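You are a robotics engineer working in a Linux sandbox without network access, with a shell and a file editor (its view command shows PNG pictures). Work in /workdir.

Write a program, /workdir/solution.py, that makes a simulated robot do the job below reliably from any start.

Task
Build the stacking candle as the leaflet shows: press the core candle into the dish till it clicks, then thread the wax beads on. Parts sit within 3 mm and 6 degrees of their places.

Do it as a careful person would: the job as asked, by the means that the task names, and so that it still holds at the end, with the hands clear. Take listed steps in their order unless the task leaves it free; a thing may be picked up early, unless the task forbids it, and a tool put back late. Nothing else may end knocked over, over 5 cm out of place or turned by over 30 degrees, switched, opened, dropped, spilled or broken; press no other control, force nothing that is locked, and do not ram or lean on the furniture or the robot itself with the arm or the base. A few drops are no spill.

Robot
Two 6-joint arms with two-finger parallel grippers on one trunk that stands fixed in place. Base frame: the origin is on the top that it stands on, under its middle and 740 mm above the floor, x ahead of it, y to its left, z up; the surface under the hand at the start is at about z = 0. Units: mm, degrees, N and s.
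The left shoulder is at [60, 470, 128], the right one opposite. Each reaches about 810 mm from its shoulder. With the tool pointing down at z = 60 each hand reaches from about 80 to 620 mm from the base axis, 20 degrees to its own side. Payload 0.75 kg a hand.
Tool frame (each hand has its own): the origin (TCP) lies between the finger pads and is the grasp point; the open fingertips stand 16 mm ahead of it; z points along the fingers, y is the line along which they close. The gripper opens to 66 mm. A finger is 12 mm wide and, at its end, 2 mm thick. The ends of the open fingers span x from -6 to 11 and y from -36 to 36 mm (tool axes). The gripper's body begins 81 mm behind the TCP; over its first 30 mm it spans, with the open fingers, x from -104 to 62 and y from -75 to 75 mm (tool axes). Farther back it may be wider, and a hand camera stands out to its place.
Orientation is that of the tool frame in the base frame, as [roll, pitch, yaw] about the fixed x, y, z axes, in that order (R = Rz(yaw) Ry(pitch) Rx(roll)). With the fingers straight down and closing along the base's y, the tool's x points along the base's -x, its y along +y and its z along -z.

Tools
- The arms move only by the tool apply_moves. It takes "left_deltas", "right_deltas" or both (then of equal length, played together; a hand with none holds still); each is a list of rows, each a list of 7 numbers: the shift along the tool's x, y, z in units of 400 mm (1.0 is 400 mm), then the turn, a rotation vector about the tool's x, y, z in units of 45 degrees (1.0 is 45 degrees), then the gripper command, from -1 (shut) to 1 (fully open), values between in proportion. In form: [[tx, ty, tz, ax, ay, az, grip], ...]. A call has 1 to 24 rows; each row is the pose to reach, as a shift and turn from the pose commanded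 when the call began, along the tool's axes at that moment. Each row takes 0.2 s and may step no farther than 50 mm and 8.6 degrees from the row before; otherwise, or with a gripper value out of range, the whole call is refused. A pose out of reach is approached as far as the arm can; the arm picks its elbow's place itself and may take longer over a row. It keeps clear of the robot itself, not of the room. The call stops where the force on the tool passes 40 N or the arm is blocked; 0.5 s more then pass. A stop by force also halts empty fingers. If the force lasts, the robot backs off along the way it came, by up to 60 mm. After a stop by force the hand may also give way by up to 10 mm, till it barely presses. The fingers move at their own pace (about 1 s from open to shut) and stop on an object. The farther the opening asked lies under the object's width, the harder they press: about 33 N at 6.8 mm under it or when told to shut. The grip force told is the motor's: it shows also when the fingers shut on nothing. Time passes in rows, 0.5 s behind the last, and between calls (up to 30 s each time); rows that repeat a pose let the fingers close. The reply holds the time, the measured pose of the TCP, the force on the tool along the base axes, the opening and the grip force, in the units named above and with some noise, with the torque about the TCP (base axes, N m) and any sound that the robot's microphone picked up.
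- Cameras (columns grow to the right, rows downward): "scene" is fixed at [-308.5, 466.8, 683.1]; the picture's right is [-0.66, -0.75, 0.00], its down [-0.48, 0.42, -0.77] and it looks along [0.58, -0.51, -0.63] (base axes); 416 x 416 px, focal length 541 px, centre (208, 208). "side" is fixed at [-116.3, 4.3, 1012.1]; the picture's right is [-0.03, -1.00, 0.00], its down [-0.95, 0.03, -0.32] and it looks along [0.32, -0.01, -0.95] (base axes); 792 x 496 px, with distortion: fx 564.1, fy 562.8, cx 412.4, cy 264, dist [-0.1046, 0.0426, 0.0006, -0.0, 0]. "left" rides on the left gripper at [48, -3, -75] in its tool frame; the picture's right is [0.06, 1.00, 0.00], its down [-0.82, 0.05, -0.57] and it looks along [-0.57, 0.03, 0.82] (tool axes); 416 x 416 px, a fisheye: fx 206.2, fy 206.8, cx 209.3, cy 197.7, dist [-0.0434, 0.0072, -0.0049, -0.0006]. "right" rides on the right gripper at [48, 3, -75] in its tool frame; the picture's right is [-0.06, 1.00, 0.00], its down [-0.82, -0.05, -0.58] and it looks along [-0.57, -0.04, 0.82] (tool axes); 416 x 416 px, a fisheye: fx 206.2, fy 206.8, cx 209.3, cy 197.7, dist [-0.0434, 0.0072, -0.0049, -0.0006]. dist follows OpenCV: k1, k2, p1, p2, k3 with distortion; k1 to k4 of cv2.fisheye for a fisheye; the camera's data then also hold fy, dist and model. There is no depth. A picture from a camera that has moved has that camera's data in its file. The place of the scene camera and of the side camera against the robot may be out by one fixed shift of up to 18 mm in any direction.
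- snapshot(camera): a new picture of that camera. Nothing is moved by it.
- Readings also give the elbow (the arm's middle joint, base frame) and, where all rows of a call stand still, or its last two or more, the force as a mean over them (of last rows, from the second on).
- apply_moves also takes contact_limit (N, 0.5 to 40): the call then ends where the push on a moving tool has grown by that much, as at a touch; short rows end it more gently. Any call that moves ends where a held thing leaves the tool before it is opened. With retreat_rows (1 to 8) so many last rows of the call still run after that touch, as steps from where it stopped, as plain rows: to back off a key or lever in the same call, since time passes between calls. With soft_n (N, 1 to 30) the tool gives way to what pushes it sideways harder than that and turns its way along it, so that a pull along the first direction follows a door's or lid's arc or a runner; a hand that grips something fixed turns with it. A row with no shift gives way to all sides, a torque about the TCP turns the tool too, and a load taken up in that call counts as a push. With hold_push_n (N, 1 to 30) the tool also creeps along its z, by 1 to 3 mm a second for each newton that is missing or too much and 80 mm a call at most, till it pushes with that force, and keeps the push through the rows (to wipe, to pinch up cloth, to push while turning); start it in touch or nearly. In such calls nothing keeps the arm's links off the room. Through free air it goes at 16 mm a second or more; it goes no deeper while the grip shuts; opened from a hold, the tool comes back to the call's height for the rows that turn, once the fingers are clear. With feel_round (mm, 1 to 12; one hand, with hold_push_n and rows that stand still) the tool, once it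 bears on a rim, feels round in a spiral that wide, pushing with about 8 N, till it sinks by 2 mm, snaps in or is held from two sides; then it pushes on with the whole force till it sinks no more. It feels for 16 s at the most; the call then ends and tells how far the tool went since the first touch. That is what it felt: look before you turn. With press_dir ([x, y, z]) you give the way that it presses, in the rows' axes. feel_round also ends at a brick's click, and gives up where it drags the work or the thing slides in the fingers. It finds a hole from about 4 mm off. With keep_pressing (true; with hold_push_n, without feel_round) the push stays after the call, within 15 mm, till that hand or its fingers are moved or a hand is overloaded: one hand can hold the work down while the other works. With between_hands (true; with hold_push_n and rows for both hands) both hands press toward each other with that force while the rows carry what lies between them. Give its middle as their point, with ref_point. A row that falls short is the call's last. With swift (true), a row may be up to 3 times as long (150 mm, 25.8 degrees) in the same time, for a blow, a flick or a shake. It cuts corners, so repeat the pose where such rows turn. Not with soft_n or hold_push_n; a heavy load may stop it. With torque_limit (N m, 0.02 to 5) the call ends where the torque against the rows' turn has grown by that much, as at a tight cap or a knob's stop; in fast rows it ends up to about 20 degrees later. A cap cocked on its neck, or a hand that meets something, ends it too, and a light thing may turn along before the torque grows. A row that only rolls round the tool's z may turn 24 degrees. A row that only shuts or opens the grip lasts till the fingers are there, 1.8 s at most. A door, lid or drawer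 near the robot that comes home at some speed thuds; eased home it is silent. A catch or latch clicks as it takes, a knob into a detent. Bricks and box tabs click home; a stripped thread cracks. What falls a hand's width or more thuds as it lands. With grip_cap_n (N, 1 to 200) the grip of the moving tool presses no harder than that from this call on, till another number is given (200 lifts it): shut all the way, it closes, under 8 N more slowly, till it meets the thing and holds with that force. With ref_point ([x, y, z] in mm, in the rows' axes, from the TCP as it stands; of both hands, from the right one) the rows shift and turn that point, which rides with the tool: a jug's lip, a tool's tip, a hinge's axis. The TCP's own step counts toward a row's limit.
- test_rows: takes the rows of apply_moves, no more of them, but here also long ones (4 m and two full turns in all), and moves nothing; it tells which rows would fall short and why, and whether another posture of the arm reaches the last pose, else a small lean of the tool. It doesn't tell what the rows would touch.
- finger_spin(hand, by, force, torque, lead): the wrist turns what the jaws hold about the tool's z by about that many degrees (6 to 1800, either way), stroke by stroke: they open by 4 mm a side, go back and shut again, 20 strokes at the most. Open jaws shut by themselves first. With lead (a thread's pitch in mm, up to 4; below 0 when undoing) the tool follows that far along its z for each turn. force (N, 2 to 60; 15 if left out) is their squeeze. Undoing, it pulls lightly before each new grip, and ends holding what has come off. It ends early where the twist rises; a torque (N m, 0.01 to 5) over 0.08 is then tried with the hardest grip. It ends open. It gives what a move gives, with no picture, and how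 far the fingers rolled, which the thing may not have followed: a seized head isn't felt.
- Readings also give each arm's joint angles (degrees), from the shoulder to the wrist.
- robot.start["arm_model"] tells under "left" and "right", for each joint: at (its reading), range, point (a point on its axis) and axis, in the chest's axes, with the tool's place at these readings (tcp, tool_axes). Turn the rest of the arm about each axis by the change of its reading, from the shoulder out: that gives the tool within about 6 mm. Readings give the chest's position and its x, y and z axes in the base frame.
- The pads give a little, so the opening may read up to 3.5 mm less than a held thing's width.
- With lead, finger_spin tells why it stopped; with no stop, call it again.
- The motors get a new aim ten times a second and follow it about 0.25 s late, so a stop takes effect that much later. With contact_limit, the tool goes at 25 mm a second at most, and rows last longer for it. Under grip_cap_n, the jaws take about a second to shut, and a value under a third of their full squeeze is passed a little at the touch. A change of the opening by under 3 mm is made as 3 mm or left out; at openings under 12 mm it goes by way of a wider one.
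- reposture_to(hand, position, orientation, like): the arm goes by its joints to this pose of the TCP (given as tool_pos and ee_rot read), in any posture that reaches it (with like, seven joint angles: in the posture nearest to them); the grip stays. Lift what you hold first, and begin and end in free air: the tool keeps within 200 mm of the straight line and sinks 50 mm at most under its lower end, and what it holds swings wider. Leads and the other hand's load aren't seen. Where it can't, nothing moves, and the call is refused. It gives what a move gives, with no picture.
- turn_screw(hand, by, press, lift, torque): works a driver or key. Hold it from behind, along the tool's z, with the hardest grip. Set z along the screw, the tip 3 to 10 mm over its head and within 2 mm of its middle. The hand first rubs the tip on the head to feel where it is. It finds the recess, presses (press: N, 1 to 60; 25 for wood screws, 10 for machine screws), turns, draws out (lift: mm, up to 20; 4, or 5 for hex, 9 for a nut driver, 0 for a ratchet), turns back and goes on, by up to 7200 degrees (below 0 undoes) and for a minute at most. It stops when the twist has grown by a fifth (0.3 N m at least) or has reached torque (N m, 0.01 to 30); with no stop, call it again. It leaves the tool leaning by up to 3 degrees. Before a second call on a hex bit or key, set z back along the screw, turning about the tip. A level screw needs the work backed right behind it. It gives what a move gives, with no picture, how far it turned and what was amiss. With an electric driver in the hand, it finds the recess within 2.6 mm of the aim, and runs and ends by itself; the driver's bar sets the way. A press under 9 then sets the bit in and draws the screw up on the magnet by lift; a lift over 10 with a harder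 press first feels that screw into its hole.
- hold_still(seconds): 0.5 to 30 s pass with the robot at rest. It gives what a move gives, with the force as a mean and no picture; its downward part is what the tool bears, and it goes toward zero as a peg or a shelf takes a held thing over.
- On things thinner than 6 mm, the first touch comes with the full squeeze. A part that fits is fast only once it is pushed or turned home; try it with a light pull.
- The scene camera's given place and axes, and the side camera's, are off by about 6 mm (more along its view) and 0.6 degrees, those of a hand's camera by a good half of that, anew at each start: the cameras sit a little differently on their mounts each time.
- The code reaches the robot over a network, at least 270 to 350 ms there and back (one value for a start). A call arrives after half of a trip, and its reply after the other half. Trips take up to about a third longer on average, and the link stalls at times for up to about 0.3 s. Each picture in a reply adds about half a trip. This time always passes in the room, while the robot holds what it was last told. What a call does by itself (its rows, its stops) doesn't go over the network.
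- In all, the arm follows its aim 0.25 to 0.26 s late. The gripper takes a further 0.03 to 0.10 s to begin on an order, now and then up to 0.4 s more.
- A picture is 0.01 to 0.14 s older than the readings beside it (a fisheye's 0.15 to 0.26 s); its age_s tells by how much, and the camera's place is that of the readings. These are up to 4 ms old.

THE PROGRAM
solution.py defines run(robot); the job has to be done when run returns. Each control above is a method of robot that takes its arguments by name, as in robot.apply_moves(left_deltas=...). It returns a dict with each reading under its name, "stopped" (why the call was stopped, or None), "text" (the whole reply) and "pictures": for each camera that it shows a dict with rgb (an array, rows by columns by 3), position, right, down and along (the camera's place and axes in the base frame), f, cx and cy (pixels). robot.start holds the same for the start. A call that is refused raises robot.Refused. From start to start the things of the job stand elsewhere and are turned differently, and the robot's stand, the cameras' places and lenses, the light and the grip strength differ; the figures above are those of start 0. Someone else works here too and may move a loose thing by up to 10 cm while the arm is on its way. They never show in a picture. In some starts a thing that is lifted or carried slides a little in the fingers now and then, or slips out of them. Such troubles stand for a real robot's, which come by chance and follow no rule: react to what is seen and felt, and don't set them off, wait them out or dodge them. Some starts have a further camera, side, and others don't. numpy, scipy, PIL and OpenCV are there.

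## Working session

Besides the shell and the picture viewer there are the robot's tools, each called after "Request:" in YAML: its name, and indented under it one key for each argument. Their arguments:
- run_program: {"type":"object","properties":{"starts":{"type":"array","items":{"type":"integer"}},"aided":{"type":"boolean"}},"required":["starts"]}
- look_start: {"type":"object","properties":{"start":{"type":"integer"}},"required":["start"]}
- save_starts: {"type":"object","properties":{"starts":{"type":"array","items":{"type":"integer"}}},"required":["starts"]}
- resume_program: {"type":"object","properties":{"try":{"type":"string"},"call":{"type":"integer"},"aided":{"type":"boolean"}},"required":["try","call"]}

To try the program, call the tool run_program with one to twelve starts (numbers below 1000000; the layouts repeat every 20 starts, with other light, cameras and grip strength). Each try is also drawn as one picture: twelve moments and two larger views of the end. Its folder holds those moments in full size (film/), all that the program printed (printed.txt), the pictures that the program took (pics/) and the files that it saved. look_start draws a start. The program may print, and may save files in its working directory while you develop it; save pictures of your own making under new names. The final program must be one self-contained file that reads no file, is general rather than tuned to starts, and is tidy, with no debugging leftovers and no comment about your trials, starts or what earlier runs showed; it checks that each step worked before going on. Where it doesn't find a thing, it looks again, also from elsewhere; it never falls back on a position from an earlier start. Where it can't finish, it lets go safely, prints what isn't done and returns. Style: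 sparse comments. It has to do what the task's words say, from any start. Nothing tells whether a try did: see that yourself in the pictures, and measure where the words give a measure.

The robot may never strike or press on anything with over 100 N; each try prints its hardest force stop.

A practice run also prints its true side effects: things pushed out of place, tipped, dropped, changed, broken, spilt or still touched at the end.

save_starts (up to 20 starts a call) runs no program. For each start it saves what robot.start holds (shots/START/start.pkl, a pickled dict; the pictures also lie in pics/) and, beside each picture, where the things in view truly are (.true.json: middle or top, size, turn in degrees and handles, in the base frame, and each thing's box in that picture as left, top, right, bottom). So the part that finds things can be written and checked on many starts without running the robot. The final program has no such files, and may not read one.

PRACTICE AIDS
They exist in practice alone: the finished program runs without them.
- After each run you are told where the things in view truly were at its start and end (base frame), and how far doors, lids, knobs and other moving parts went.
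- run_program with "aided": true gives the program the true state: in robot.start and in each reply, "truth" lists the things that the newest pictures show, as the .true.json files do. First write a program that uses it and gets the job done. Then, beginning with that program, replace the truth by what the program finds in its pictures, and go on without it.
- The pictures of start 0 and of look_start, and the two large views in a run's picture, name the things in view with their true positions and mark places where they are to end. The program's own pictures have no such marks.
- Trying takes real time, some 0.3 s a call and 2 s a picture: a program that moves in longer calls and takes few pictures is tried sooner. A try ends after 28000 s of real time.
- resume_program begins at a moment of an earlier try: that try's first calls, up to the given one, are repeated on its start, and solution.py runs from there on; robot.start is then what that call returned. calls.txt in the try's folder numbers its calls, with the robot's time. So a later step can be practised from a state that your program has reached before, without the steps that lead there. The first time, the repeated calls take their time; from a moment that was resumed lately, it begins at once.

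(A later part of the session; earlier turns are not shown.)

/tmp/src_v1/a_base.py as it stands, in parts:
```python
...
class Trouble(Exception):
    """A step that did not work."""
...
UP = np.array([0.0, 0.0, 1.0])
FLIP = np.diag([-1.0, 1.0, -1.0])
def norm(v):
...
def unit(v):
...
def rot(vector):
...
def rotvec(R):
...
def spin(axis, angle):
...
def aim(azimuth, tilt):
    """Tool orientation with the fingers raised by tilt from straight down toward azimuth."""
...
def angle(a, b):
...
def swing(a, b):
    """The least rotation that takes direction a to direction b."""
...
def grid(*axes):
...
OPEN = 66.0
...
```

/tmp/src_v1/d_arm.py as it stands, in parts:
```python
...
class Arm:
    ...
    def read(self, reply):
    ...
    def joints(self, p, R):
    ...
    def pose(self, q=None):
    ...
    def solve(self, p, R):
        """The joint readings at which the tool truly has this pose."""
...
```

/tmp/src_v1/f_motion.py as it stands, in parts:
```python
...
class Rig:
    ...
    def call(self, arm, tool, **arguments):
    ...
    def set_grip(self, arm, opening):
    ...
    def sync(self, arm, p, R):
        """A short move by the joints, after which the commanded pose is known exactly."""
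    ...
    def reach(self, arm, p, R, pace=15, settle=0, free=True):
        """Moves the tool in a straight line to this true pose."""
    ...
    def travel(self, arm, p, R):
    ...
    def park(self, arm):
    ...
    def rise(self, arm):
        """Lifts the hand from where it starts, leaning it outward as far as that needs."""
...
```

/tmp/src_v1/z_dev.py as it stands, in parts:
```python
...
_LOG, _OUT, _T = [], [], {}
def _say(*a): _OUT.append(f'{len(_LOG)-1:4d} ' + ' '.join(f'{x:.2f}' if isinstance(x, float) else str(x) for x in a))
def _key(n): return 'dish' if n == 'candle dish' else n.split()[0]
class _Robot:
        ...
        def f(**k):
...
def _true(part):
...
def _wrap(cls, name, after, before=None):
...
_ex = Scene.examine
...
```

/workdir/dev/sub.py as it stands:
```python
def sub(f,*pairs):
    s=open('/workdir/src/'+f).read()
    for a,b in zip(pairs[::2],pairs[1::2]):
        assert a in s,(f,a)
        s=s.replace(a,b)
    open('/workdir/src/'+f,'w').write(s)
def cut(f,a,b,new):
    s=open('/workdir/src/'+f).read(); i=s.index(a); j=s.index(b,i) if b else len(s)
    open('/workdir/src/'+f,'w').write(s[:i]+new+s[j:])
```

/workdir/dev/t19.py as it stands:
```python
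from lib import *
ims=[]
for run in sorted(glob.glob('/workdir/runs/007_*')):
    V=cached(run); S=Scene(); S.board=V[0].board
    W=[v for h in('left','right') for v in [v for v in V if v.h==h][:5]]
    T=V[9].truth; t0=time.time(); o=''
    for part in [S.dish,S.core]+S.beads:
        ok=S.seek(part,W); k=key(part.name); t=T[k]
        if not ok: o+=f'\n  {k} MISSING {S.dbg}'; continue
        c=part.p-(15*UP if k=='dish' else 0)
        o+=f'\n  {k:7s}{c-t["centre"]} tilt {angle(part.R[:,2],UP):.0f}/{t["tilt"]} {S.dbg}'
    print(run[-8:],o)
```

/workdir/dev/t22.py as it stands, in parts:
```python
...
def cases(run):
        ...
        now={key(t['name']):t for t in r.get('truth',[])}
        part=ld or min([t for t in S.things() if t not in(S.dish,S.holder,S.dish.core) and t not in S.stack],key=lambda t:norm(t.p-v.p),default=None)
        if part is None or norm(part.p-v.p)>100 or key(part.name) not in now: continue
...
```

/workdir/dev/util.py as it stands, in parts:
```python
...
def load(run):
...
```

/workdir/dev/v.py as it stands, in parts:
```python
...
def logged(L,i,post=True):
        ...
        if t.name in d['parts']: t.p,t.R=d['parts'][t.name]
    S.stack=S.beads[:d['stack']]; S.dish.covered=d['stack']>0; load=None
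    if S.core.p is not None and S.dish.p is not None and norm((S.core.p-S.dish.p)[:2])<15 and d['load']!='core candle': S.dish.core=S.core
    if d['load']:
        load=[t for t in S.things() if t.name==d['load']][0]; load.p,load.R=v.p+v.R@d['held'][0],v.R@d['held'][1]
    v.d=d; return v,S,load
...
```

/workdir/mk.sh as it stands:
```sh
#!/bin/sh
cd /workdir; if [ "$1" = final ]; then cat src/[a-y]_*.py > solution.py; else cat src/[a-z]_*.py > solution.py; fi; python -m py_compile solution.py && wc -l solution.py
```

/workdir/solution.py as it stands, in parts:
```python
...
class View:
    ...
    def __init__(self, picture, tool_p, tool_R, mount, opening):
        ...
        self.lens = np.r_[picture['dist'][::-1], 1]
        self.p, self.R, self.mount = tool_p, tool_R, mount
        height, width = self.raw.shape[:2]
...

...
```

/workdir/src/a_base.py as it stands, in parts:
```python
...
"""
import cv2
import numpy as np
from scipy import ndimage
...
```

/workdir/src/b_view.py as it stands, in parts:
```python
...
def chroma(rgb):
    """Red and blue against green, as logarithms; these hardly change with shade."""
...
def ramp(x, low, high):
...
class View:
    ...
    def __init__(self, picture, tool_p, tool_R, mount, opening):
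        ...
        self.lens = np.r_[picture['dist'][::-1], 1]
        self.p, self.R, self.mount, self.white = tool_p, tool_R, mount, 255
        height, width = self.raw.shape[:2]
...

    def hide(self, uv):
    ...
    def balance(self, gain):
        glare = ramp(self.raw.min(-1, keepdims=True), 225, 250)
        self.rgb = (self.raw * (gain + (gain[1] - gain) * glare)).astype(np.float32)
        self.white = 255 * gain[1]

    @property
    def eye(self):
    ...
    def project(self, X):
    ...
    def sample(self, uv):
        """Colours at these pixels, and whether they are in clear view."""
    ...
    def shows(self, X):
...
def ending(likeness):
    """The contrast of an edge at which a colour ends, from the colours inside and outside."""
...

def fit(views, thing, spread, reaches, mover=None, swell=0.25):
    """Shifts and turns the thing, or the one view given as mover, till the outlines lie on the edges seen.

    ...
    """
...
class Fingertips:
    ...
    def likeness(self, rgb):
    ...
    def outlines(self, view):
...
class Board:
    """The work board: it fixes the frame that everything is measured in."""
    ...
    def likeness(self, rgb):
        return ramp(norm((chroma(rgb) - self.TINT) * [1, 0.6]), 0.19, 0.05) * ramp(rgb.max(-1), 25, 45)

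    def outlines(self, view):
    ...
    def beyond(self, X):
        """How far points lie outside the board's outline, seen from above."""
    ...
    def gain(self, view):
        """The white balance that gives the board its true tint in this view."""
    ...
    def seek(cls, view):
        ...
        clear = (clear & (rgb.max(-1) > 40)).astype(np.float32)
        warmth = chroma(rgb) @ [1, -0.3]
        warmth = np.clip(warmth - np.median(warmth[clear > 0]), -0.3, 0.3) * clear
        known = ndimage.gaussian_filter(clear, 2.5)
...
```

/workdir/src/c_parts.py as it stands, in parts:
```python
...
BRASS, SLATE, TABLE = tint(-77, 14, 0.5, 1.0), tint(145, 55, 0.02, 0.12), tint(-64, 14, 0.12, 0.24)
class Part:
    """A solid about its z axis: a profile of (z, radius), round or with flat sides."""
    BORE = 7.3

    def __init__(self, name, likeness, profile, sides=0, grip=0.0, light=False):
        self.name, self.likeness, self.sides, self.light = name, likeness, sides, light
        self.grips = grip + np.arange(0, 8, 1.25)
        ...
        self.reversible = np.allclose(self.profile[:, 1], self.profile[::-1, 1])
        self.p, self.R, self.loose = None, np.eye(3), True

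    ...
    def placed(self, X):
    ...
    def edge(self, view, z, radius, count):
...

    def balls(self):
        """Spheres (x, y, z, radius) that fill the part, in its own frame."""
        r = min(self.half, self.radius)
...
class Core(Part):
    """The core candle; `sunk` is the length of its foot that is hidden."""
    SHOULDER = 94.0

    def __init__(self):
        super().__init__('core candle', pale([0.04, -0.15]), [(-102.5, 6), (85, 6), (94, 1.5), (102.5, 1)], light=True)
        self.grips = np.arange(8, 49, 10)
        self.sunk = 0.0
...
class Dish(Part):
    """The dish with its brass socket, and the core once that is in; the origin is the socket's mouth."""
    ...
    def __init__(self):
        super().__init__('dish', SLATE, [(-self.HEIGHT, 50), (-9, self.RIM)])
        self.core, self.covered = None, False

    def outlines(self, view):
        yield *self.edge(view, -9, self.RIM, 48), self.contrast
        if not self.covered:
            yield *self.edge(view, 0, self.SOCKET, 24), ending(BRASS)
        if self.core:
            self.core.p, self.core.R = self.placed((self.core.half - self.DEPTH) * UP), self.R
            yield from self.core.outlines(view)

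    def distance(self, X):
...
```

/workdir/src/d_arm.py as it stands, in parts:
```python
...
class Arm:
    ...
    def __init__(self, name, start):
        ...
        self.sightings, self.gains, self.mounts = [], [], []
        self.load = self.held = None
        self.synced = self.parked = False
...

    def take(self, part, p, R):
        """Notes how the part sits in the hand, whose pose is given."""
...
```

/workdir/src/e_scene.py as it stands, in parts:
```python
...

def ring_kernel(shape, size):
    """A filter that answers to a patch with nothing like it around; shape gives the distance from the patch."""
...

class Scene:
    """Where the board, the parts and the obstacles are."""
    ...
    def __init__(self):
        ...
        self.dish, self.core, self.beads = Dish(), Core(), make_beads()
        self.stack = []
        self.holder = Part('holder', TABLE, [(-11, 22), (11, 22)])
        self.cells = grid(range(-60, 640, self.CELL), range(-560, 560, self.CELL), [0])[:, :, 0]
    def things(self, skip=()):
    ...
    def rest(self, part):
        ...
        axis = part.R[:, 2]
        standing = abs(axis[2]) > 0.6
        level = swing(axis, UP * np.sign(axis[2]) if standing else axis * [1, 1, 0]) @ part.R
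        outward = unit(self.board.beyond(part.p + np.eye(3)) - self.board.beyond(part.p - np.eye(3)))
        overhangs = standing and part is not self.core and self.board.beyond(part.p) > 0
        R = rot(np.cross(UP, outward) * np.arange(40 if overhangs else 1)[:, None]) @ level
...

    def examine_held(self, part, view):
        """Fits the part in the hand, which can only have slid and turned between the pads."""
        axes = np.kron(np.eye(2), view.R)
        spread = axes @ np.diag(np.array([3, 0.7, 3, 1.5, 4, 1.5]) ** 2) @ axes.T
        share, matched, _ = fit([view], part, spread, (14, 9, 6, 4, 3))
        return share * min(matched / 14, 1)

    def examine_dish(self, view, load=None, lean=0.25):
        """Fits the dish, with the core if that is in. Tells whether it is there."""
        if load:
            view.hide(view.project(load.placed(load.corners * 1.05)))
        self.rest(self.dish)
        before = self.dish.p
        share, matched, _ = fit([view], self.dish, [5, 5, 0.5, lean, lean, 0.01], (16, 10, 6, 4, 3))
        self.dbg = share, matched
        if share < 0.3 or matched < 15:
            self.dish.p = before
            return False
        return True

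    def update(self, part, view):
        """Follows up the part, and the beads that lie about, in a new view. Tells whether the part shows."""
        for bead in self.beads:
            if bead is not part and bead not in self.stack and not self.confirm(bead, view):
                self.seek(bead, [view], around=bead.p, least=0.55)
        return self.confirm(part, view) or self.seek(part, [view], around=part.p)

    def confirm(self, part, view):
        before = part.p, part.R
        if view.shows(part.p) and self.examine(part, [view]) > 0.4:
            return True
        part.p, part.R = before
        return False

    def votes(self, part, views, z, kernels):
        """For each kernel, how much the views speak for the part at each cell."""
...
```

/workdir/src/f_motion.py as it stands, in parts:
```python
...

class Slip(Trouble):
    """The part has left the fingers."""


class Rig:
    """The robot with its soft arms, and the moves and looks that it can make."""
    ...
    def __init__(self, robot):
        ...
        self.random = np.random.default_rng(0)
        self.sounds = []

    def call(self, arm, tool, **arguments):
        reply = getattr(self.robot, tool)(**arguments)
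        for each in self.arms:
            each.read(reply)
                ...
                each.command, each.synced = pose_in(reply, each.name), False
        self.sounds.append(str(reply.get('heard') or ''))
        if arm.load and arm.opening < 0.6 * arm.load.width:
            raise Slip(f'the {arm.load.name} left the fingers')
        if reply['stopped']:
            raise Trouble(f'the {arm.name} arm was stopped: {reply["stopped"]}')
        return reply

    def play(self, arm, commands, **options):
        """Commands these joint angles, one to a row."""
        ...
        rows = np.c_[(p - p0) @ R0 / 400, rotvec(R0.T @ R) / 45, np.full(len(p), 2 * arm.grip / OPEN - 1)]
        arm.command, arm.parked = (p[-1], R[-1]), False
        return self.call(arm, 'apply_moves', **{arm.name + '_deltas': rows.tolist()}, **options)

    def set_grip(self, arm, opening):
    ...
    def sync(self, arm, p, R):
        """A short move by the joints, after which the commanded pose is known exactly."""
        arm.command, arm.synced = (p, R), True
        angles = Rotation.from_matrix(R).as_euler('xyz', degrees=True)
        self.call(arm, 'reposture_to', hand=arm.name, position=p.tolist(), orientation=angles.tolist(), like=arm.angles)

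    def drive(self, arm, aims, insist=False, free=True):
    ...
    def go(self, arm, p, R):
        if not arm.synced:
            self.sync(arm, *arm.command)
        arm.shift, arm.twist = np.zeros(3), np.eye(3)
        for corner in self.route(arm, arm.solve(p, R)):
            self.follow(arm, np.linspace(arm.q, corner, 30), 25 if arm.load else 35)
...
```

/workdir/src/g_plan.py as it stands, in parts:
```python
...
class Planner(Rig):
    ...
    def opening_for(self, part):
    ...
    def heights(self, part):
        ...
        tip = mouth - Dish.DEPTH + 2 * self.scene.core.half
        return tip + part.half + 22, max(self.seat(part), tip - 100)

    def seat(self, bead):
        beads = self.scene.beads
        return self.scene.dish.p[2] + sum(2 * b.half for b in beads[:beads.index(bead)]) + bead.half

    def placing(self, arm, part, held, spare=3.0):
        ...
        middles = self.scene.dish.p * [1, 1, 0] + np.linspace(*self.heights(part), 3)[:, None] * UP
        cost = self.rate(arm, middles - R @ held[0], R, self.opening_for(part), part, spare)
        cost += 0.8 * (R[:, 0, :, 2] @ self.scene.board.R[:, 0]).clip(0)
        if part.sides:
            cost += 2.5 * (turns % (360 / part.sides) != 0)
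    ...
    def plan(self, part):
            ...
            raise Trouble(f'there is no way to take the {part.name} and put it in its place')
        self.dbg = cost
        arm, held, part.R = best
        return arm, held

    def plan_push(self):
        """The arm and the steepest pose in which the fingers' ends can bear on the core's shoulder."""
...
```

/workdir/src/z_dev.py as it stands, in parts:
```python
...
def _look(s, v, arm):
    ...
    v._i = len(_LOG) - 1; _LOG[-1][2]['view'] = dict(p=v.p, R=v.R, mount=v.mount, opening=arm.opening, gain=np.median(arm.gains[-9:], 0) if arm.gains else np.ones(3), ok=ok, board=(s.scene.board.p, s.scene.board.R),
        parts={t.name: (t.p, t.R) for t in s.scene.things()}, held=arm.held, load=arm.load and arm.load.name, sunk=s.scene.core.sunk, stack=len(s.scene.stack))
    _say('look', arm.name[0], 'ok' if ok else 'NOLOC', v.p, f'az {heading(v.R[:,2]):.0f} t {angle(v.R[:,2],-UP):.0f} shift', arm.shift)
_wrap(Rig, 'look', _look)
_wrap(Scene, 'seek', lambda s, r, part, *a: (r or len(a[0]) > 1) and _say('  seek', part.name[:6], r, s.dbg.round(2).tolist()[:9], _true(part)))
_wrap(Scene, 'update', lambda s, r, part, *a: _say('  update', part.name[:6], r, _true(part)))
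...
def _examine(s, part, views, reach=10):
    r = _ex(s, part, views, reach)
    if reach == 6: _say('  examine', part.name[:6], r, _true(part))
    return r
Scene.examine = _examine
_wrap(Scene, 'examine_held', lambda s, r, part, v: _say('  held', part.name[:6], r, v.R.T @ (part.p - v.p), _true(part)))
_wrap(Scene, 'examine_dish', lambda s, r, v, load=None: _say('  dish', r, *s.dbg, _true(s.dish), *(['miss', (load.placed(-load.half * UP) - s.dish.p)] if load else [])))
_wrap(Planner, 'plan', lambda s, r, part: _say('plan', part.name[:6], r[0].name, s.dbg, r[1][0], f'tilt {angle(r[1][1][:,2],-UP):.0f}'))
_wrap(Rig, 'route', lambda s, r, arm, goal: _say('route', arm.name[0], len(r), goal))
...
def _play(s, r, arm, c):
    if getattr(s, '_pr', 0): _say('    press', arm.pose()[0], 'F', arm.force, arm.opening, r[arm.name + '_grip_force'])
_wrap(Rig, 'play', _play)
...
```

```bash
cd /workdir/dev; cp -r ../src /tmp/src_v2; python - <<'E'
from sub import *
# ---- pictures
sub('b_view.py',
"self.p, self.R, self.mount, self.white = tool_p, tool_R, mount, 255","self.p, self.R, self.mount = tool_p, tool_R, mount",
"""        glare = ramp(self.raw.min(-1, keepdims=True), 225, 250)
        self.rgb = (self.raw * (gain + (gain[1] - gain) * glare)).astype(np.float32)
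        self.white = 255 * gain[1]
""",
"""        \"\"\"Takes out the camera's colour cast; what is blown out stays so.\"\"\"
        self.rgb = (self.raw * (gain + (1 - gain) * ramp(self.raw, 215, 253))).clip(0, 255).astype(np.float32)
""",
"""        return ramp(norm((chroma(rgb) - self.TINT) * [1, 0.6]), 0.19, 0.05) * ramp(rgb.max(-1), 25, 45)
""",
"""        lit = ramp(rgb.max(-1), 25, 45) * ramp(rgb.max(-1), 253, 235)
        return ramp(norm((chroma(rgb) - self.TINT) * [1, 0.6]), 0.19, 0.05) * lit
""",
"""        warmth = chroma(rgb) @ [1, -0.3]
""",
"""        warmth = chroma(rgb) @ [1, -0.3] + 0.15 * ramp(rgb.max(-1), 235, 253)
""",
"def fit(views, thing, spread, reaches, mover=None, swell=0.25):","def fit(views, thing, spread, reaches, mover=None, swell=0.25):")
# ---- parts
sub('c_parts.py',
"self.p, self.R, self.loose = None, np.eye(3), True","self.p, self.R = None, np.eye(3)",
"""    BORE = 7.3
""","""    BORE = 7.3
    # How far it may shift and turn between the pads, along the tool's axes, and how far its outline may swell.
    PLAY, SWELL = np.array([3, 0.7, 3, 1.5, 4, 1.5]), 0.25
""",
"""    SHOULDER = 94.0
""","""    SHOULDER = 94.0
    PLAY, SWELL = np.array([0.7, 0.7, 0.7, 1, 0.7, 1]), 2.0
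""",
"self.grips = np.arange(8, 49, 10)","self.grips = np.arange(20, 51, 10)",
"""    def balls(self):
        return np.c_[np.linspace(-96, 96, 14)""",
"""    def ground(self, eye, z):
        \"\"\"Brings the foot to this height, while both ends stay in line with the eye.\"\"\"
        foot, top = self.placed(np.outer([-self.half, self.SHOULDER], UP)) - eye
        foot, ray = foot * (z - eye[2]) / foot[2], unit(top)
        top = ray * (foot @ ray + np.sqrt((foot @ ray) ** 2 - foot @ foot + (self.half + self.SHOULDER) ** 2))
        self.R = swing(self.R[:, 2], top - foot) @ self.R
        self.p = eye + foot + self.half * self.R[:, 2]

    def balls(self):
        return np.c_[np.linspace(-96, 96, 14)""",
"""\"\"\"The dish with its brass socket, and the core once that is in; the origin is the socket's mouth.\"\"\"""",
"""\"\"\"The dish with its brass socket, and all that is mounted on it; the origin is the socket's mouth.\"\"\"""",
"""        self.core, self.covered = None, False
""","""        self.mounted = []

    def seat(self, part):
        \"\"\"The pose that the part has when it is mounted.\"\"\"
        if isinstance(part, Core):
            return self.placed((part.half - self.DEPTH) * UP)
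        below = self.mounted[1:self.mounted.index(part)] if part in self.mounted else self.mounted[1:]
        return self.placed((sum(2 * bead.half for bead in below) + part.half) * UP)

    def carry(self):
        for part in self.mounted:
            part.p, part.R = self.seat(part), self.R
            self.mounted[0].sunk = self.DEPTH + sum(2 * bead.half for bead in self.mounted[1:])
""".replace("The pose that the part has","The place of the part's middle"),
"""        if not self.covered:
            yield *self.edge(view, 0, self.SOCKET, 24), ending(BRASS)
        if self.core:
            self.core.p, self.core.R = self.placed((self.core.half - self.DEPTH) * UP), self.R
            yield from self.core.outlines(view)
""","""        if len(self.mounted) < 2:
            yield *self.edge(view, 0, self.SOCKET, 24), ending(BRASS)
        if self.mounted:
            self.carry()
            yield from self.mounted[0].outlines(view)
""")
# ---- scene
sub('e_scene.py',
"        self.stack = []\n","",
"""        standing = abs(axis[2]) > 0.6
""","""        standing = abs(axis[2]) > 0.6
        if part is self.core:
            part.sunk = 2 * self.holder.half * standing
""")
cut('e_scene.py',"    def examine_held","    def update",'''    def examine_held(self, part, view):
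        """Fits the part in the hand, which can only have slid and turned between the pads."""
        axes = np.kron(np.eye(2), view.R)
        spread = axes @ np.diag(part.PLAY ** 2) @ axes.T
        if part is self.core:
            spread[:3, :3] += np.outer(part.R[:, 2], part.R[:, 2]) * 3 ** 2
        share, matched, _ = fit([view], part, spread, (14, 9, 6, 4, 3), swell=part.SWELL)
        return share * min(matched / 14, 1)

    def examine_dish(self, view, load=None, lean=0.25):
        """Fits the dish, with the core if that is in. Tells whether it is there."""
        if load:
            view.hide(view.project(load.placed(load.corners * 1.05)))
        self.rest(self.dish)
        before = self.dish.p, self.dish.R
        share, matched, _ = fit([view], self.dish, [5, 5, 0.5, lean, lean, 0.01], (16, 10, 6, 4, 3))
        there = share > 0.3 and matched > 15
        if not there:
            self.dish.p, self.dish.R = before
        self.dish.carry()
        return there

    def examine_seat(self, part, view):
        """Tells whether the view shows the part mounted in its place."""
        seat, before = self.dish.seat(part), part.p
        part.p, part.R = seat, self.board.R
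        if part is self.core:
            part.sunk = Dish.DEPTH
        share, matched, _ = fit([view], part, [2, 2, 2, 2, 2, 4], (8, 5, 4, 3))
        off, part.p = norm(part.p - seat), before
        return share > 0.35 and matched > 10 and off < 6

''')
sub('e_scene.py',
"if bead is not part and bead not in self.stack and not","if bead is not part and bead not in self.dish.mounted and not")
cut('e_scene.py',"    def votes","@@@" if False else None,'''    def votes(self, part, views, z):
        """How much the views speak for the part's colour at each cell at this height."""
        X, total, weight = self.cells + z * UP, 0, 0.15
        for view in views:
            rgb, clear = view.sample(view.project(X))
            sight = clear * ramp(angle(X - view.eye, -UP), 80, 40)
            total, weight = total + part.likeness(rgb) * sight, weight + sight
        return total / weight

    def charts(self, part, views, fallen):
        """Charts of where the part is likely to be, each with the ways that it may be turned there."""
        lying = [aim(a, 90) for a in range(0, 360, 10)]
        if part is not self.core:
            turns = [spin(2, a) for a in (np.arange(3) * 120 / part.sides if part.sides else [0])]
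            if fallen and part is not self.dish:
                turns += lying[:18:3] if part.reversible else [FLIP, *lying[::3]]
            yield patches(self.votes(part, views, 22), 0.45 * part.width), turns
            return
        shaft = np.mean([patches(self.votes(part, views, z), 5) for z in range(50, 181, 26)], 0)
        yield shaft * (self.board.beyond(self.cells) < (100 if fallen else 0)), [np.eye(3)]
        if fallen:
            votes = self.votes(part, views, 15)
            for R in lying[:18]:
                yield stripes(votes, R[:2, [2, 1]]), [R, R * [-1, 1, -1]]

    def guesses(self, part, views, fallen, around):
        """Likely poses of a part, from its colour."""
        charts, turns = zip(*self.charts(part, views, fallen))
        allowed = (self.board.beyond(self.cells) < self.REACH) & (norm(self.cells[..., :2] - self.mast) > self.MAST + 5)
        if around is not None:
            allowed &= norm((self.cells - around)[..., :2]) < 125
        for other in self.things((part, self.holder, self.dish) if fallen or part is self.core else (part, *self.dish.mounted)):
            allowed &= norm((self.cells - other.p)[..., :2]) > min(other.radius, 25)
        for _ in range(3):
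            k, i, j = np.unravel_index(np.argmax(np.array(charts) * allowed), np.shape(charts))
            if charts[k][i, j] < 0.08:
                return
            allowed &= norm(self.cells - self.cells[i, j]) > 35
            for R in turns[k]:
                yield self.cells[i, j] + 22 * UP, R, charts[k][i, j]

    def seek(self, part, views, fallen=False, around=None, least=0.42):
        """Looks for a part anywhere in these views. Tells whether it was found."""
        before, found = (part.p, part.R), []
        for part.p, part.R, vote in list(self.guesses(part, views, fallen, around)):
            near = sorted(views, key=lambda v: norm(v.eye - part.p) + 1000 * (not v.shows(part.p)))[:3]
            share = self.examine(part, [v for v in near if v.shows(part.p)] or near)
            found.append((share + 0.5 * vote + 0.08 * (part.R[2, 2] > 0.6), share, part.p, part.R))
        _, share, *pose = max(found, key=lambda f: f[0], default=(0, 0))
        part.p, part.R = pose if share > least else before
        if part is self.dish:
            part.carry()
        return share > least
''')
cut('e_scene.py',"def ring_kernel","class Scene",'''def mean_over(votes, mask):
    return cv2.filter2D(votes, -1, mask / mask.sum(), borderType=cv2.BORDER_CONSTANT)


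def patches(votes, radius):
    """Where the votes form a round patch with nothing like it around."""
    d = norm(grid(*[np.arange(-20, 21) * Scene.CELL] * 2)) - radius
    return mean_over(votes, d < 0) - mean_over(votes, (d > 7) & (d < 20))


def stripes(votes, axes):
    """Where the votes form a stripe as long as the core, with nothing like it on either side."""
    along, across = np.moveaxis(grid(*[np.arange(-26, 27) * Scene.CELL] * 2) @ axes, -1, 0)
    inner, *sides = (mean_over(votes, (np.abs(along) < 100) & (np.abs(across - off) < 5)) for off in (0, 17, -17))
    return inner - np.max(sides, 0)


''')
# ---- rig
sub('f_motion.py',
'''class Slip(Trouble):
    """The part has left the fingers."""


''','',
"self.sounds = []","self.clicked = False",
'''    def call(self, arm, tool, **arguments):
        reply = getattr(self.robot, tool)(**arguments)
''','''    def call(self, arm, command, tool, **arguments):
        try:
            reply = getattr(self.robot, tool)(**arguments)
        except self.robot.Refused as refusal:
            arm.synced = False
            raise Trouble(f'a move was refused: {refusal}') from None
        arm.command, arm.parked = command, False
''',
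'''        self.sounds.append(str(reply.get('heard') or ''))
        if arm.load and arm.opening < 0.6 * arm.load.width:
            raise Slip(f'the {arm.load.name} left the fingers')
''','''        self.clicked |= 'snap' in str(reply.get('heard'))
        if arm.load and not arm.holds(arm.load):
            raise Trouble(f'the {arm.load.name} left the fingers')
''',
'''            raise Trouble(f'the {arm.name} arm was stopped: {reply["stopped"]}')
        return reply
''','''            raise Trouble(f'the {arm.name} arm was stopped: {reply["stopped"]}')
''',
"def play(self, arm, commands, **options):","def play(self, arm, commands):",
'''        arm.command, arm.parked = (p[-1], R[-1]), False
        return self.call(arm, 'apply_moves', **{arm.name + '_deltas': rows.tolist()}, **options)
''','''        self.call(arm, (p[-1], R[-1]), 'apply_moves', **{arm.name + '_deltas': rows.tolist()})
''',
'''        arm.command, arm.synced = (p, R), True
        angles = Rotation.from_matrix(R).as_euler('xyz', degrees=True)
        self.call(arm, 'reposture_to', hand=arm.name, position=p.tolist(), orientation=angles.tolist(), like=arm.angles)
''','''        angles = Rotation.from_matrix(R).as_euler('xyz', degrees=True).tolist()
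        self.call(arm, (p, R), 'reposture_to', hand=arm.name, position=p.tolist(), orientation=angles, like=arm.angles)
        arm.synced = True
''',
'''        if not arm.synced:
            self.sync(arm, *arm.command)
''','''        if not arm.synced:
            with suppress(Trouble):
                self.sync(arm, *arm.command)
''')
sub('a_base.py',"import cv2\n","from contextlib import suppress\n\nimport cv2\n")
sub('d_arm.py','''    def take(self, part, p, R):''','''    def holds(self, part):
        return self.opening > 0.6 * part.width

    def take(self, part, p, R):''')
# ---- planner
sub('g_plan.py',
'''        return tip + part.half + 22, max(self.seat(part), tip - 100)

    def seat(self, bead):
        beads = self.scene.beads
        return self.scene.dish.p[2] + sum(2 * b.half for b in beads[:beads.index(bead)]) + bead.half
''','''        return tip + part.half + 22, max(self.scene.dish.seat(part)[2], tip - 100)
''',
'''        cost = self.rate(arm, middles - R @ held[0], R, self.opening_for(part), part, spare)
        cost += 0.8 * (R[:, 0, :, 2] @ self.scene.board.R[:, 0]).clip(0)
''','''        p = middles - R @ held[0]
        p = np.concatenate([p, p[:, -1:] - R[..., 2] * self.BACK / 2], 1)
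        cost = self.rate(arm, p, R, self.opening_for(part), part, spare)
        if part.light and part is not self.scene.core:
            cost += 0.8 * (R[:, 0, :, 2] @ self.scene.board.R[:, 0]).clip(0)  # it would not show against the leaflet
''',
"        self.dbg = cost\n","")
cut('g_plan.py',"    def plan_push",None,'''    def plan_pose(self, point, offset, tilts, heights, opening, part=None):
        """An arm and a tool pose that has the point at this offset, with room to move up and down."""
        azimuth, tilt = grid(range(0, 360, 15), tilts).reshape(-1, 2).T
        R = aim(azimuth, tilt)
        p = point - R @ offset
        cost = np.array([self.rate(arm, p[:, None] + np.outer(heights, UP), R[:, None], opening, part) + 0.5 * arm.parked
                         for arm in self.arms])
        cost += tilt / 5 + self.random.uniform(0, 0.5, cost.shape)
        if not np.isfinite(cost.min()):
            raise Trouble('no hand reaches the candle')
        a, k = np.unravel_index(cost.argmin(), cost.shape)
        return self.arms[a], p[k], R[k]
''')
E
cat > ../src/h_job.py <<'E'


# ---------------------------------------------------------------- the job

class Builder(Planner):
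    # Places to look from, for the left arm: x, y, z, azimuth and tilt of the tool.
    STATIONS = [(310, 290, 315, -35, 0), (200, 150, 310, 0, 0), (190, 240, 310, -90, 0),
                (400, 210, 295, -90, 0), (330, 330, 310, 10, 0)]
    MORE_STATIONS = [(250, 60, 300, -120, 5), (300, 130, 300, 0, 0), (380, 60, 290, -60, 20), (250, 330, 300, 80, 0)]
    TRIES = 9

    def tour(self, arm, stations):
        arm.grip = OPEN
        for x, y, z, azimuth, tilt in stations:
            self.travel(arm, np.array([x, y * arm.side, z], float), aim(azimuth * arm.side, tilt))
            view = self.look(arm)
            if view:
                yield view

    def survey(self):
        scene, views = self.scene, []
        for arm in self.arms:
            self.rise(arm)
        for arm in self.arms:
            seen = list(self.tour(arm, self.STATIONS))
            if len(arm.sightings) < 4:
                seen += self.tour(arm, self.MORE_STATIONS)
            if len(arm.sightings) < 2:
                raise Trouble(f'the {arm.name} hand does not see the work board')
            views += seen[1:]
        scene.mast = np.mean([arm.error[6:8] for arm in self.arms], 0)
        for part in [part for part in (scene.dish, scene.core, *scene.beads) if not scene.seek(part, views)]:
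            self.search(part)
        scene.holder.p = scene.core.p * [1, 1, 0] + (Board.TOP + scene.holder.half) * UP

    def search(self, part):
        """Looks for a lost part from place after place."""
        views = []
        for arm in sorted(self.arms, key=lambda arm: arm.parked):
            for view in self.tour(arm, self.STATIONS + self.MORE_STATIONS):
                views.append(view)
                if len(views) > 2 and self.scene.seek(part, views, fallen=True):
                    return
        raise Trouble(f'the {part.name} is nowhere to be seen')

    def pose_for(self, p, R, held):
        """The tool pose that goes with this pose of the part."""
        R = R @ held[1].T
        return p - R @ held[0], R

    def near(self, arm, p, R, distance, turn):
        at, axes = arm.pose()
        return norm(at - p) < distance and norm(rotvec(R @ axes.T)) < turn

    def withdraw(self, arm):
        """Draws the hand back along its fingers, as far as the arm can."""
        p, R = arm.pose()
        way = p - np.linspace(0, self.BACK, 11)[:, None] * R[:, 2]
        slack = arm.slack(arm.solve(way, R))
        self.reach(arm, way[np.logical_and.accumulate(slack > min(-2, slack[0] - 0.1))][-1], R)

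    def let_go(self, arm, part):
        arm.load = None
        self.set_grip(arm, self.opening_for(part))
        self.withdraw(arm)

    # Picking up

    def come_over(self, part):
        """Brings a hand to a short way off the part, and makes sure that it still lies there."""
        seen_by = None
        for _ in range(8):
            arm, held = self.plan(part)
            p, R = self.pose_for(part.p, part.R, held)
            p = p - self.BACK * R[:, 2]
            if seen_by is arm and self.near(arm, p, R, 25, 20):
                return arm, held
            arm.grip = self.opening_for(part)
            self.travel(arm, p, R)
            view, seen_by = self.look(arm), arm
            if not self.scene.update(part, view):
                seen_by = None
                self.search(part)
        raise Trouble(f'the {part.name} is not found again')

    def fetch(self, part):
        arm, held = self.come_over(part)
        planned = part.p
        for back in (self.BACK, 22, 0, 0, 0):
            p, R = self.pose_for(part.p, part.R, held)
            if back in (0, self.BACK) and self.near(arm, p - back * R[:, 2], R, 1.8 if back == 0 else 10, 4):
                if back == 0:
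                    break
                continue
            self.reach(arm, p - back * R[:, 2], R, settle=1 if back == 0 else 0)
            if self.scene.examine(part, [self.look(arm)], 6) < 0.3 or norm(part.p - planned) > 12:
                self.withdraw(arm)
                raise Trouble(f'the {part.name} is not where it was')
        p, R = arm.pose()
        self.set_grip(arm, 0)
        if abs(arm.opening + 1 - part.width) > 4.5:
            self.let_go(arm, part)
            raise Trouble(f'the grip on the {part.name} is not right')
        arm.origin = part.p, part.R
        part.p = part.p - R[:, 1] * ((part.p - p) @ R[:, 1])
        arm.take(part, p, R)
        p, R = arm.pose()
        self.reach(arm, p + 28 * UP, R, pace=8)
        self.reach(arm, p + self.LIFT * UP, R)
        return arm

    def put_back(self, arm):
        part, (p, R) = arm.load, self.pose_for(*arm.origin, arm.held)
        self.travel(arm, p + self.LIFT * UP, R)
        self.reach(arm, p + 25 * UP, R, settle=2)
        self.reach(arm, p + UP, R, pace=6, free=False)
        part.p, part.R = arm.origin
        self.let_go(arm, part)

    # Putting in place

    def watch(self, arm):
        """Looks at how the part sits in the hand. Returns the view and the part's match."""
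        view, part = self.look(arm), arm.load
        part.p, part.R = view.p + view.R @ arm.held[0], view.R @ arm.held[1]
        share = self.scene.examine_held(part, view)
        if share > 0.22:
            arm.take(part, view.p, view.R)
        return view, share

    def bring_over(self, arm):
        """Carries the load to above its place and gives the turn that it is to have there."""
        part, scene = arm.load, self.scene
        self.watch(arm)
        for _ in range(4):
            cost, Q = self.placing(arm, part, arm.held, spare=0)
            if not np.isfinite(cost):
                raise Trouble(f'the {part.name} cannot be put in its place as it is held')
            planned = scene.dish.p
            self.travel(arm, *self.pose_for(np.r_[planned[:2], self.heights(part)[0]], Q, arm.held))
            view, _ = self.watch(arm)
            if not scene.examine_dish(view, part) and not scene.seek(scene.dish, [view]):
                self.search(scene.dish)
            elif norm(scene.dish.p - planned) < 15:
                return Q
        raise Trouble('the dish does not stay in its place')

    def lower(self, arm, Q, z, **options):
        """Moves the load's middle to this height on the candle's axis. Returns how far it stays above that."""
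        p, R = self.pose_for(np.r_[self.scene.dish.p[:2], z], Q, arm.held)
        self.reach(arm, p, R, **options)
        return arm.pose()[0][2] - p[2]

    def centre(self, arm, Q, z, within, rounds):
        """Moves and looks till the load's lower end is on the candle's axis."""
        part = arm.load
        for _ in range(rounds):
            self.lower(arm, Q, z, settle=2)
            view, share = self.watch(arm)
            sure = self.scene.examine_dish(view, part) and share > 0.15
            miss = norm((part.placed(-part.half * UP) - self.scene.dish.p)[:2])
            if sure and miss < within and angle(part.R[:, 2], UP) < 2.5:
                return True
        return sure and miss < 2 * within

    def insert(self, arm):
        """Sets the core into the socket and presses it as far as the grip allows."""
        scene, core = self.scene, self.scene.core
        core.sunk, self.clicked = 0, False
        Q = self.bring_over(arm)
        mouth = scene.dish.p[2] + core.half
        for _ in range(4):
            self.centre(arm, Q, mouth + 12, 3, 2)
            if not self.centre(arm, Q, mouth + 4, 0.9, 5):
                continue
            if all(self.lower(arm, Q, mouth - depth, pace=5, free=False) < 6.5 for depth in (3, 8, 11, 15)):
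                return self.press(arm, 28)
            view, _ = self.watch(arm)  # the foot stands on the socket's rim, which tells how far off it is
            core.ground(view.eye, scene.dish.p[2])
            arm.take(core, view.p, view.R)
            p, R = arm.pose()
            self.reach(arm, p + 10 * UP, R)
        raise Trouble('the core does not go into the socket')

    def press(self, arm, most):
        """Presses straight down till it clicks, the force is reached or the fingers slide, and eases off."""
        (p, R), (start, axes) = arm.command, arm.pose()
        for _ in range(28):
            off, turned = arm.pose()[0] - start, rotvec(arm.pose()[1] @ axes.T)
            if self.clicked or arm.force[2] > most or off[2] < -7:
                break
            p, R = p - 0.7 * off * [1, 1, 0] - 3 * UP, rot(-0.7 * turned) @ R
            self.play(arm, [arm.joints(p, R)] * 3)
        self.play(arm, np.linspace(arm.joints(*arm.command), arm.q + arm.lag.mean(1), 6))

    def push_home(self):
        """Presses the core on its shoulder, with the fingers shut round the wick."""
        scene, core = self.scene, self.scene.core
        arm, p, R = self.plan_pose(core.placed(core.SHOULDER * UP), self.END, range(8, 33, 4), (-20, 35), 24, core)
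        arm.grip = 24
        self.travel(arm, p + 35 * UP, R)
        try:
            for above in (15, 1, 1, 1):
                if not scene.examine_dish(self.look(arm), lean=1):
                    raise Trouble('the core does not stand where it was')
                p = core.placed((core.SHOULDER + above) * UP) - R @ self.END
                if not self.near(arm, p, R, 1.5, 3):
                    self.reach(arm, p, R, settle=1)
            self.set_grip(arm, 0)
            self.press(arm, 34)
        finally:
            self.set_grip(arm, 24)
            self.reach(arm, arm.pose()[0] + 35 * UP, R)
        scene.examine_dish(self.look(arm), lean=1)

    def thread(self, arm):
        """Leads the bead over the wick and down the core."""
        bead = arm.load
        Q = self.bring_over(arm)
        top, low = self.heights(bead)
        for _ in range(3):
            if self.centre(arm, Q, top - 8, 1.5, 4):
                steps = np.linspace(top - 8, low + 1.5, int((top - low) / 18) + 2)[1:]
                if all(self.lower(arm, Q, z, pace=8, free=False) < 7 or z < top - 2 * bead.half - 55 for z in steps):
                    return
        raise Trouble(f'the {bead.name} does not go onto the core')

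    # Checking, and getting over mishaps

    def empty(self, arm):
        """Lets go of what is on the candle or has slipped away, and puts anything else back."""
        part, scene = arm.load, self.scene
        p, R = arm.pose()
        off = p + R @ arm.held[0] - scene.dish.p
        on_candle = norm(off[:2]) < 12 and off[2] + scene.dish.p[2] < self.heights(part)[0] - 32
        if arm.holds(part) and not on_candle:
            return self.put_back(arm)
        part.p = None
        self.let_go(arm, part)

    def is_mounted(self, part):
        """Looks whether the part is in its place, from here and then from elsewhere."""
        scene, dish = self.scene, self.scene.dish
        arm = min(self.arms, key=lambda arm: arm.parked)
        for look in range(3):
            if look or norm((arm.pose()[0] - dish.p)[:2]) > 110:
                point = np.r_[dish.p[:2], max(dish.seat(part)[2], 110)]
                arm, p, R = self.plan_pose(point, 100 * UP, [36, 40], [0], OPEN)
                arm.grip = OPEN
                self.travel(arm, p, R)
            view = self.look(arm)
            if (scene.examine_dish(view) or scene.seek(dish, [view], around=dish.p)) and scene.examine_seat(part, view):
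                dish.mounted.append(part)
                dish.carry()
                return True
        return False

    def mount(self, part):
        """Gets one part into its place; after a mishap it takes stock and tries again."""
        dish, core = self.scene.dish, self.scene.core
        for _ in range(self.TRIES):
            try:
                for arm in self.arms:
                    if arm.load:
                        self.empty(arm)
                if part.p is None and not self.is_mounted(part):
                    self.search(part)
                if part not in dish.mounted:
                    (self.insert if part is core else self.thread)(self.fetch(part))
                elif self.clicked:
                    return
                elif self.scene.examine_dish(self.look(min(self.arms, key=lambda arm: arm.parked)), lean=1):
                    self.push_home()
                else:
                    dish.mounted, core.p = [], None
            except Trouble as trouble:
                print(f'Mishap: {trouble}.')
        raise Trouble(f'the {part.name} could not be put in its place')

    def finish(self):
        """Leaves the hands empty and clear, and says what is not done."""
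        for arm in self.arms:
            with suppress(Trouble):
                if arm.load:
                    self.empty(arm)
            with suppress(Trouble):
                if arm.load:
                    self.let_go(arm, arm.load)
                if arm.sightings and not arm.parked:
                    self.park(arm)
        scene = self.scene
        missing = [part.name for part in (scene.core, *scene.beads) if part not in scene.dish.mounted or not self.clicked]
        print(f'Not in place: {", ".join(missing)}.' if missing else 'The stacking candle is built.')


def run(robot):
    builder = Builder(robot)
    try:
        builder.survey()
        for part in (builder.scene.core, *builder.scene.beads):
            builder.mount(part)
    except Trouble as trouble:
        print(f'Giving up: {trouble}.')
    builder.finish()
E
python - <<'E'
from sub import *
sub('d_arm.py',"self.load = self.held = None","self.load = self.held = self.origin = None")
sub('z_dev.py',"stack=len(s.scene.stack)","stack=len(s.scene.dish.mounted)",
"""_wrap(Scene, 'seek', lambda s, r, part, *a: (r or len(a[0]) > 1) and _say('  seek', part.name[:6], r, s.dbg.round(2).tolist()[:9], _true(part)))""",
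"""_F, _E = [None], []
_fit = fit
def fit(*a, **k):
    _F[0] = r = _fit(*a, **k); return r
_wrap(Scene, 'seek', lambda s, r, part, *a: (r or len(a[0]) > 1) and _say('  seek', part.name[:6], r, [round(float(e), 2) for e in _E][:12], part.p, _true(part)), lambda *a: _E.clear())
_wrap(Scene, 'examine_seat', lambda s, r, part, v: _say('  seat', part.name[:6], r, *_F[0][:2], np.array(_T.get(_key(part.name), {}).get('centre', []))))
_print = print
def print(*a): _print(len(_LOG) - 1, *a); _say('PRINT', *a)""",
"    r = _ex(s, part, views, reach)\n","    r = _ex(s, part, views, reach); _E.append(r)\n",
"*s.dbg, _true(s.dish)","*_F[0][:2], s.dish.p, _true(s.dish)",
"r[0].name, s.dbg, r[1][0]","r[0].name, r[1][0]",
"arm.opening, r[arm.name + '_grip_force'])","arm.opening, f'{angle(arm.pose()[1][:,2], -UP):.1f}')",
"v.R.T @ (part.p - v.p), _true(part))","v.R.T @ (part.p - v.p), f'lean {angle(part.R[:,2], UP):.1f}', _true(part))")
s=open('v.py').read()
s=s.replace("""    S.stack=S.beads[:d['stack']]; S.dish.covered=d['stack']>0; load=None
    if S.core.p is not None and S.dish.p is not None and norm((S.core.p-S.dish.p)[:2])<15 and d['load']!='core candle': S.dish.core=S.core
""","""    S.dish.mounted=([S.core]+S.beads)[:d['stack']]; load=None
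""").replace("load=[t for t in S.things() if","load=[t for t in [S.core]+S.beads if")
open('v.py','w').write(s)
s=open('t22.py').read().replace("(S.dish,S.holder,S.dish.core) and t not in S.stack","(S.dish,S.holder) and t not in S.dish.mounted")
open('t22.py','w').write(s)
s=open('t19.py').read().replace(" {S.dbg}","").replace("glob.glob('/workdir/runs/007_*')","glob.glob('/workdir/runs/007_*')+glob.glob('/workdir/runs/016_start21')").replace("T=V[9].truth","T=V[8].truth").replace("o+=f'\\n  {k:7s}{c-t[\"centre\"]} tilt {angle(part.R[:,2],UP):.0f}/{t[\"tilt\"]}'","o+=f' {k[:3]} {norm(c-t[\"centre\"]):.1f}'")
open('t19.py','w').write(s)
E
cd ..; ./mk.sh; cd dev; rm /tmp/loc_*; python t19.py; python t22.py 016_start0 016_start42 016_start63 015
```

```text
1464 solution.py
7_start0  dis 0.5 cor 1.1 pin 2.4 yel 1.2 gre 0.6 whi 1.4 pur 2.2 ora 1.8 blu 2.7
_start10  dis 0.6 cor 5.5 pin 2.0 yel 3.6 gre 1.8 whi 1.7 pur 0.3 ora 5.9 blu 1.5
_start13  dis 0.4 cor 1.5 pin 0.7 yel 1.7 gre 0.7 whi 1.7 pur 0.8 ora 0.4 blu 0.7
_start19  dis 0.4 cor 1.0 pin 0.7 yel 0.4 gre 1.0 whi 1.2 pur 0.7 ora 0.5 blu 0.8
7_start2  dis 0.8 cor 1.0 pin 1.9 yel 0.2 gre 1.2 whi 1.5 pur 0.7 ora 0.2 blu 1.0
_start24  dis 1.0 cor 1.3 pin 0.3 yel 1.0 gre 0.5 whi 0.7 pur 1.4 ora 1.0 blu 1.0
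_start38  dis 0.5 cor 1.3 pin 0.9 yel 1.1 gre 1.4 whi 1.2 pur 1.5 ora 0.2 blu 1.4
7_start7  dis 0.5 cor 0.7 pin 1.8 yel 0.6 gre 1.6 whi 0.7 pur 0.9 ora 1.1 blu 0.6
_start21  dis 1.1 cor 1.6 pin 0.6 yel 2.5 gre 0.6 whi 1.8 pur 0.7 ora 0.5 blu 1.1
core    0 48 mean [ 0.01 -0.35 -1.6  -0.76  0.87] sd [1.76 0.56 6.16 2.97 0.14] minshare 0.51 max 21.9
core    1 84 mean [ 0.08 -0.03  2.7  -1.8   0.79] sd [2.03 0.67 2.36 3.28 0.11] minshare 0.59 max 10.4
pink    0 9 mean [ 1.37 -1.75  0.19  0.33  0.93] sd [0.1  0.03 0.16 0.31 0.01] minshare 0.92 max 2.3
pink    1 9 mean [-0.66  0.17 -0.05 -0.09  0.85] sd [0.85 0.47 0.31 0.41 0.07] minshare 0.72 max 1.8
yellow  0 15 mean [-2.96 -1.36 -0.39  0.1   0.91] sd [0.42 0.45 0.3  0.05 0.03] minshare 0.87 max 4.0
yellow  1 9 mean [-1.38 -0.16 -0.57 -0.03  0.73] sd [0.37 0.53 0.59 0.6  0.09] minshare 0.65 max 2.3
green   0 9 mean [-2.07 -0.59 -0.8   0.02  0.55] sd [0.32 0.18 0.03 0.01 0.12] minshare 0.44 max 2.7
green   1 9 mean [ 1.13  0.31 -1.25  1.11  0.64] sd [0.73 0.16 0.34 1.93 0.1 ] minshare 0.49 max 3.1
white   0 12 mean [-0.47 -0.62  0.73 -0.85  0.82] sd [0.1  0.16 0.09 0.37 0.05] minshare 0.74 max 1.3
white   1 18 mean [-0.79 -0.05  0.44  0.18  0.47] sd [0.32 0.29 0.27 0.65 0.17] minshare 0.27 max 1.4
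```

```bash
cd /workdir/dev; python - <<'E'
from sub import *
cut('h_job.py',"    def mount(self, part):","    def finish",'''    def mount(self, part):
        """Gets one part into its place; after a mishap it takes stock and tries again."""
        mounted = self.scene.dish.mounted
        for _ in range(self.TRIES):
            try:
                for arm in self.arms:
                    if arm.load:
                        self.empty(arm)
                if not part.seen and not self.is_mounted(part):
                    self.search(part)
                part.seen = True
                if part not in mounted:
                    (self.insert if part is self.scene.core else self.thread)(self.fetch(part))
                    continue
                if not self.clicked:
                    self.push_home()
                return
            except Trouble as trouble:
                print(f'Mishap: {trouble}.')
                if part in mounted:
                    mounted.remove(part)
                    part.seen = False
        raise Trouble(f'the {part.name} could not be put in its place')

''')
sub('h_job.py',"""        part.p = None
        self.let_go(arm, part)
""","""        part.p, part.R, part.seen = scene.dish.seat(part), np.eye(3), False
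        self.let_go(arm, part)
""","""            self.reach(arm, arm.pose()[0] + 35 * UP, R)
        scene.examine_dish(self.look(arm), lean=1)
""","""            self.reach(arm, arm.pose()[0] + 35 * UP, R)
        if not self.clicked:
            raise Trouble('the core has not clicked')
        scene.examine_dish(self.look(arm))
""")
sub('c_parts.py',"self.p, self.R = None, np.eye(3)","self.p, self.R, self.seen = None, np.eye(3), True")
E
cd ..; ./mk.sh
```

```text
1468 solution.py
```

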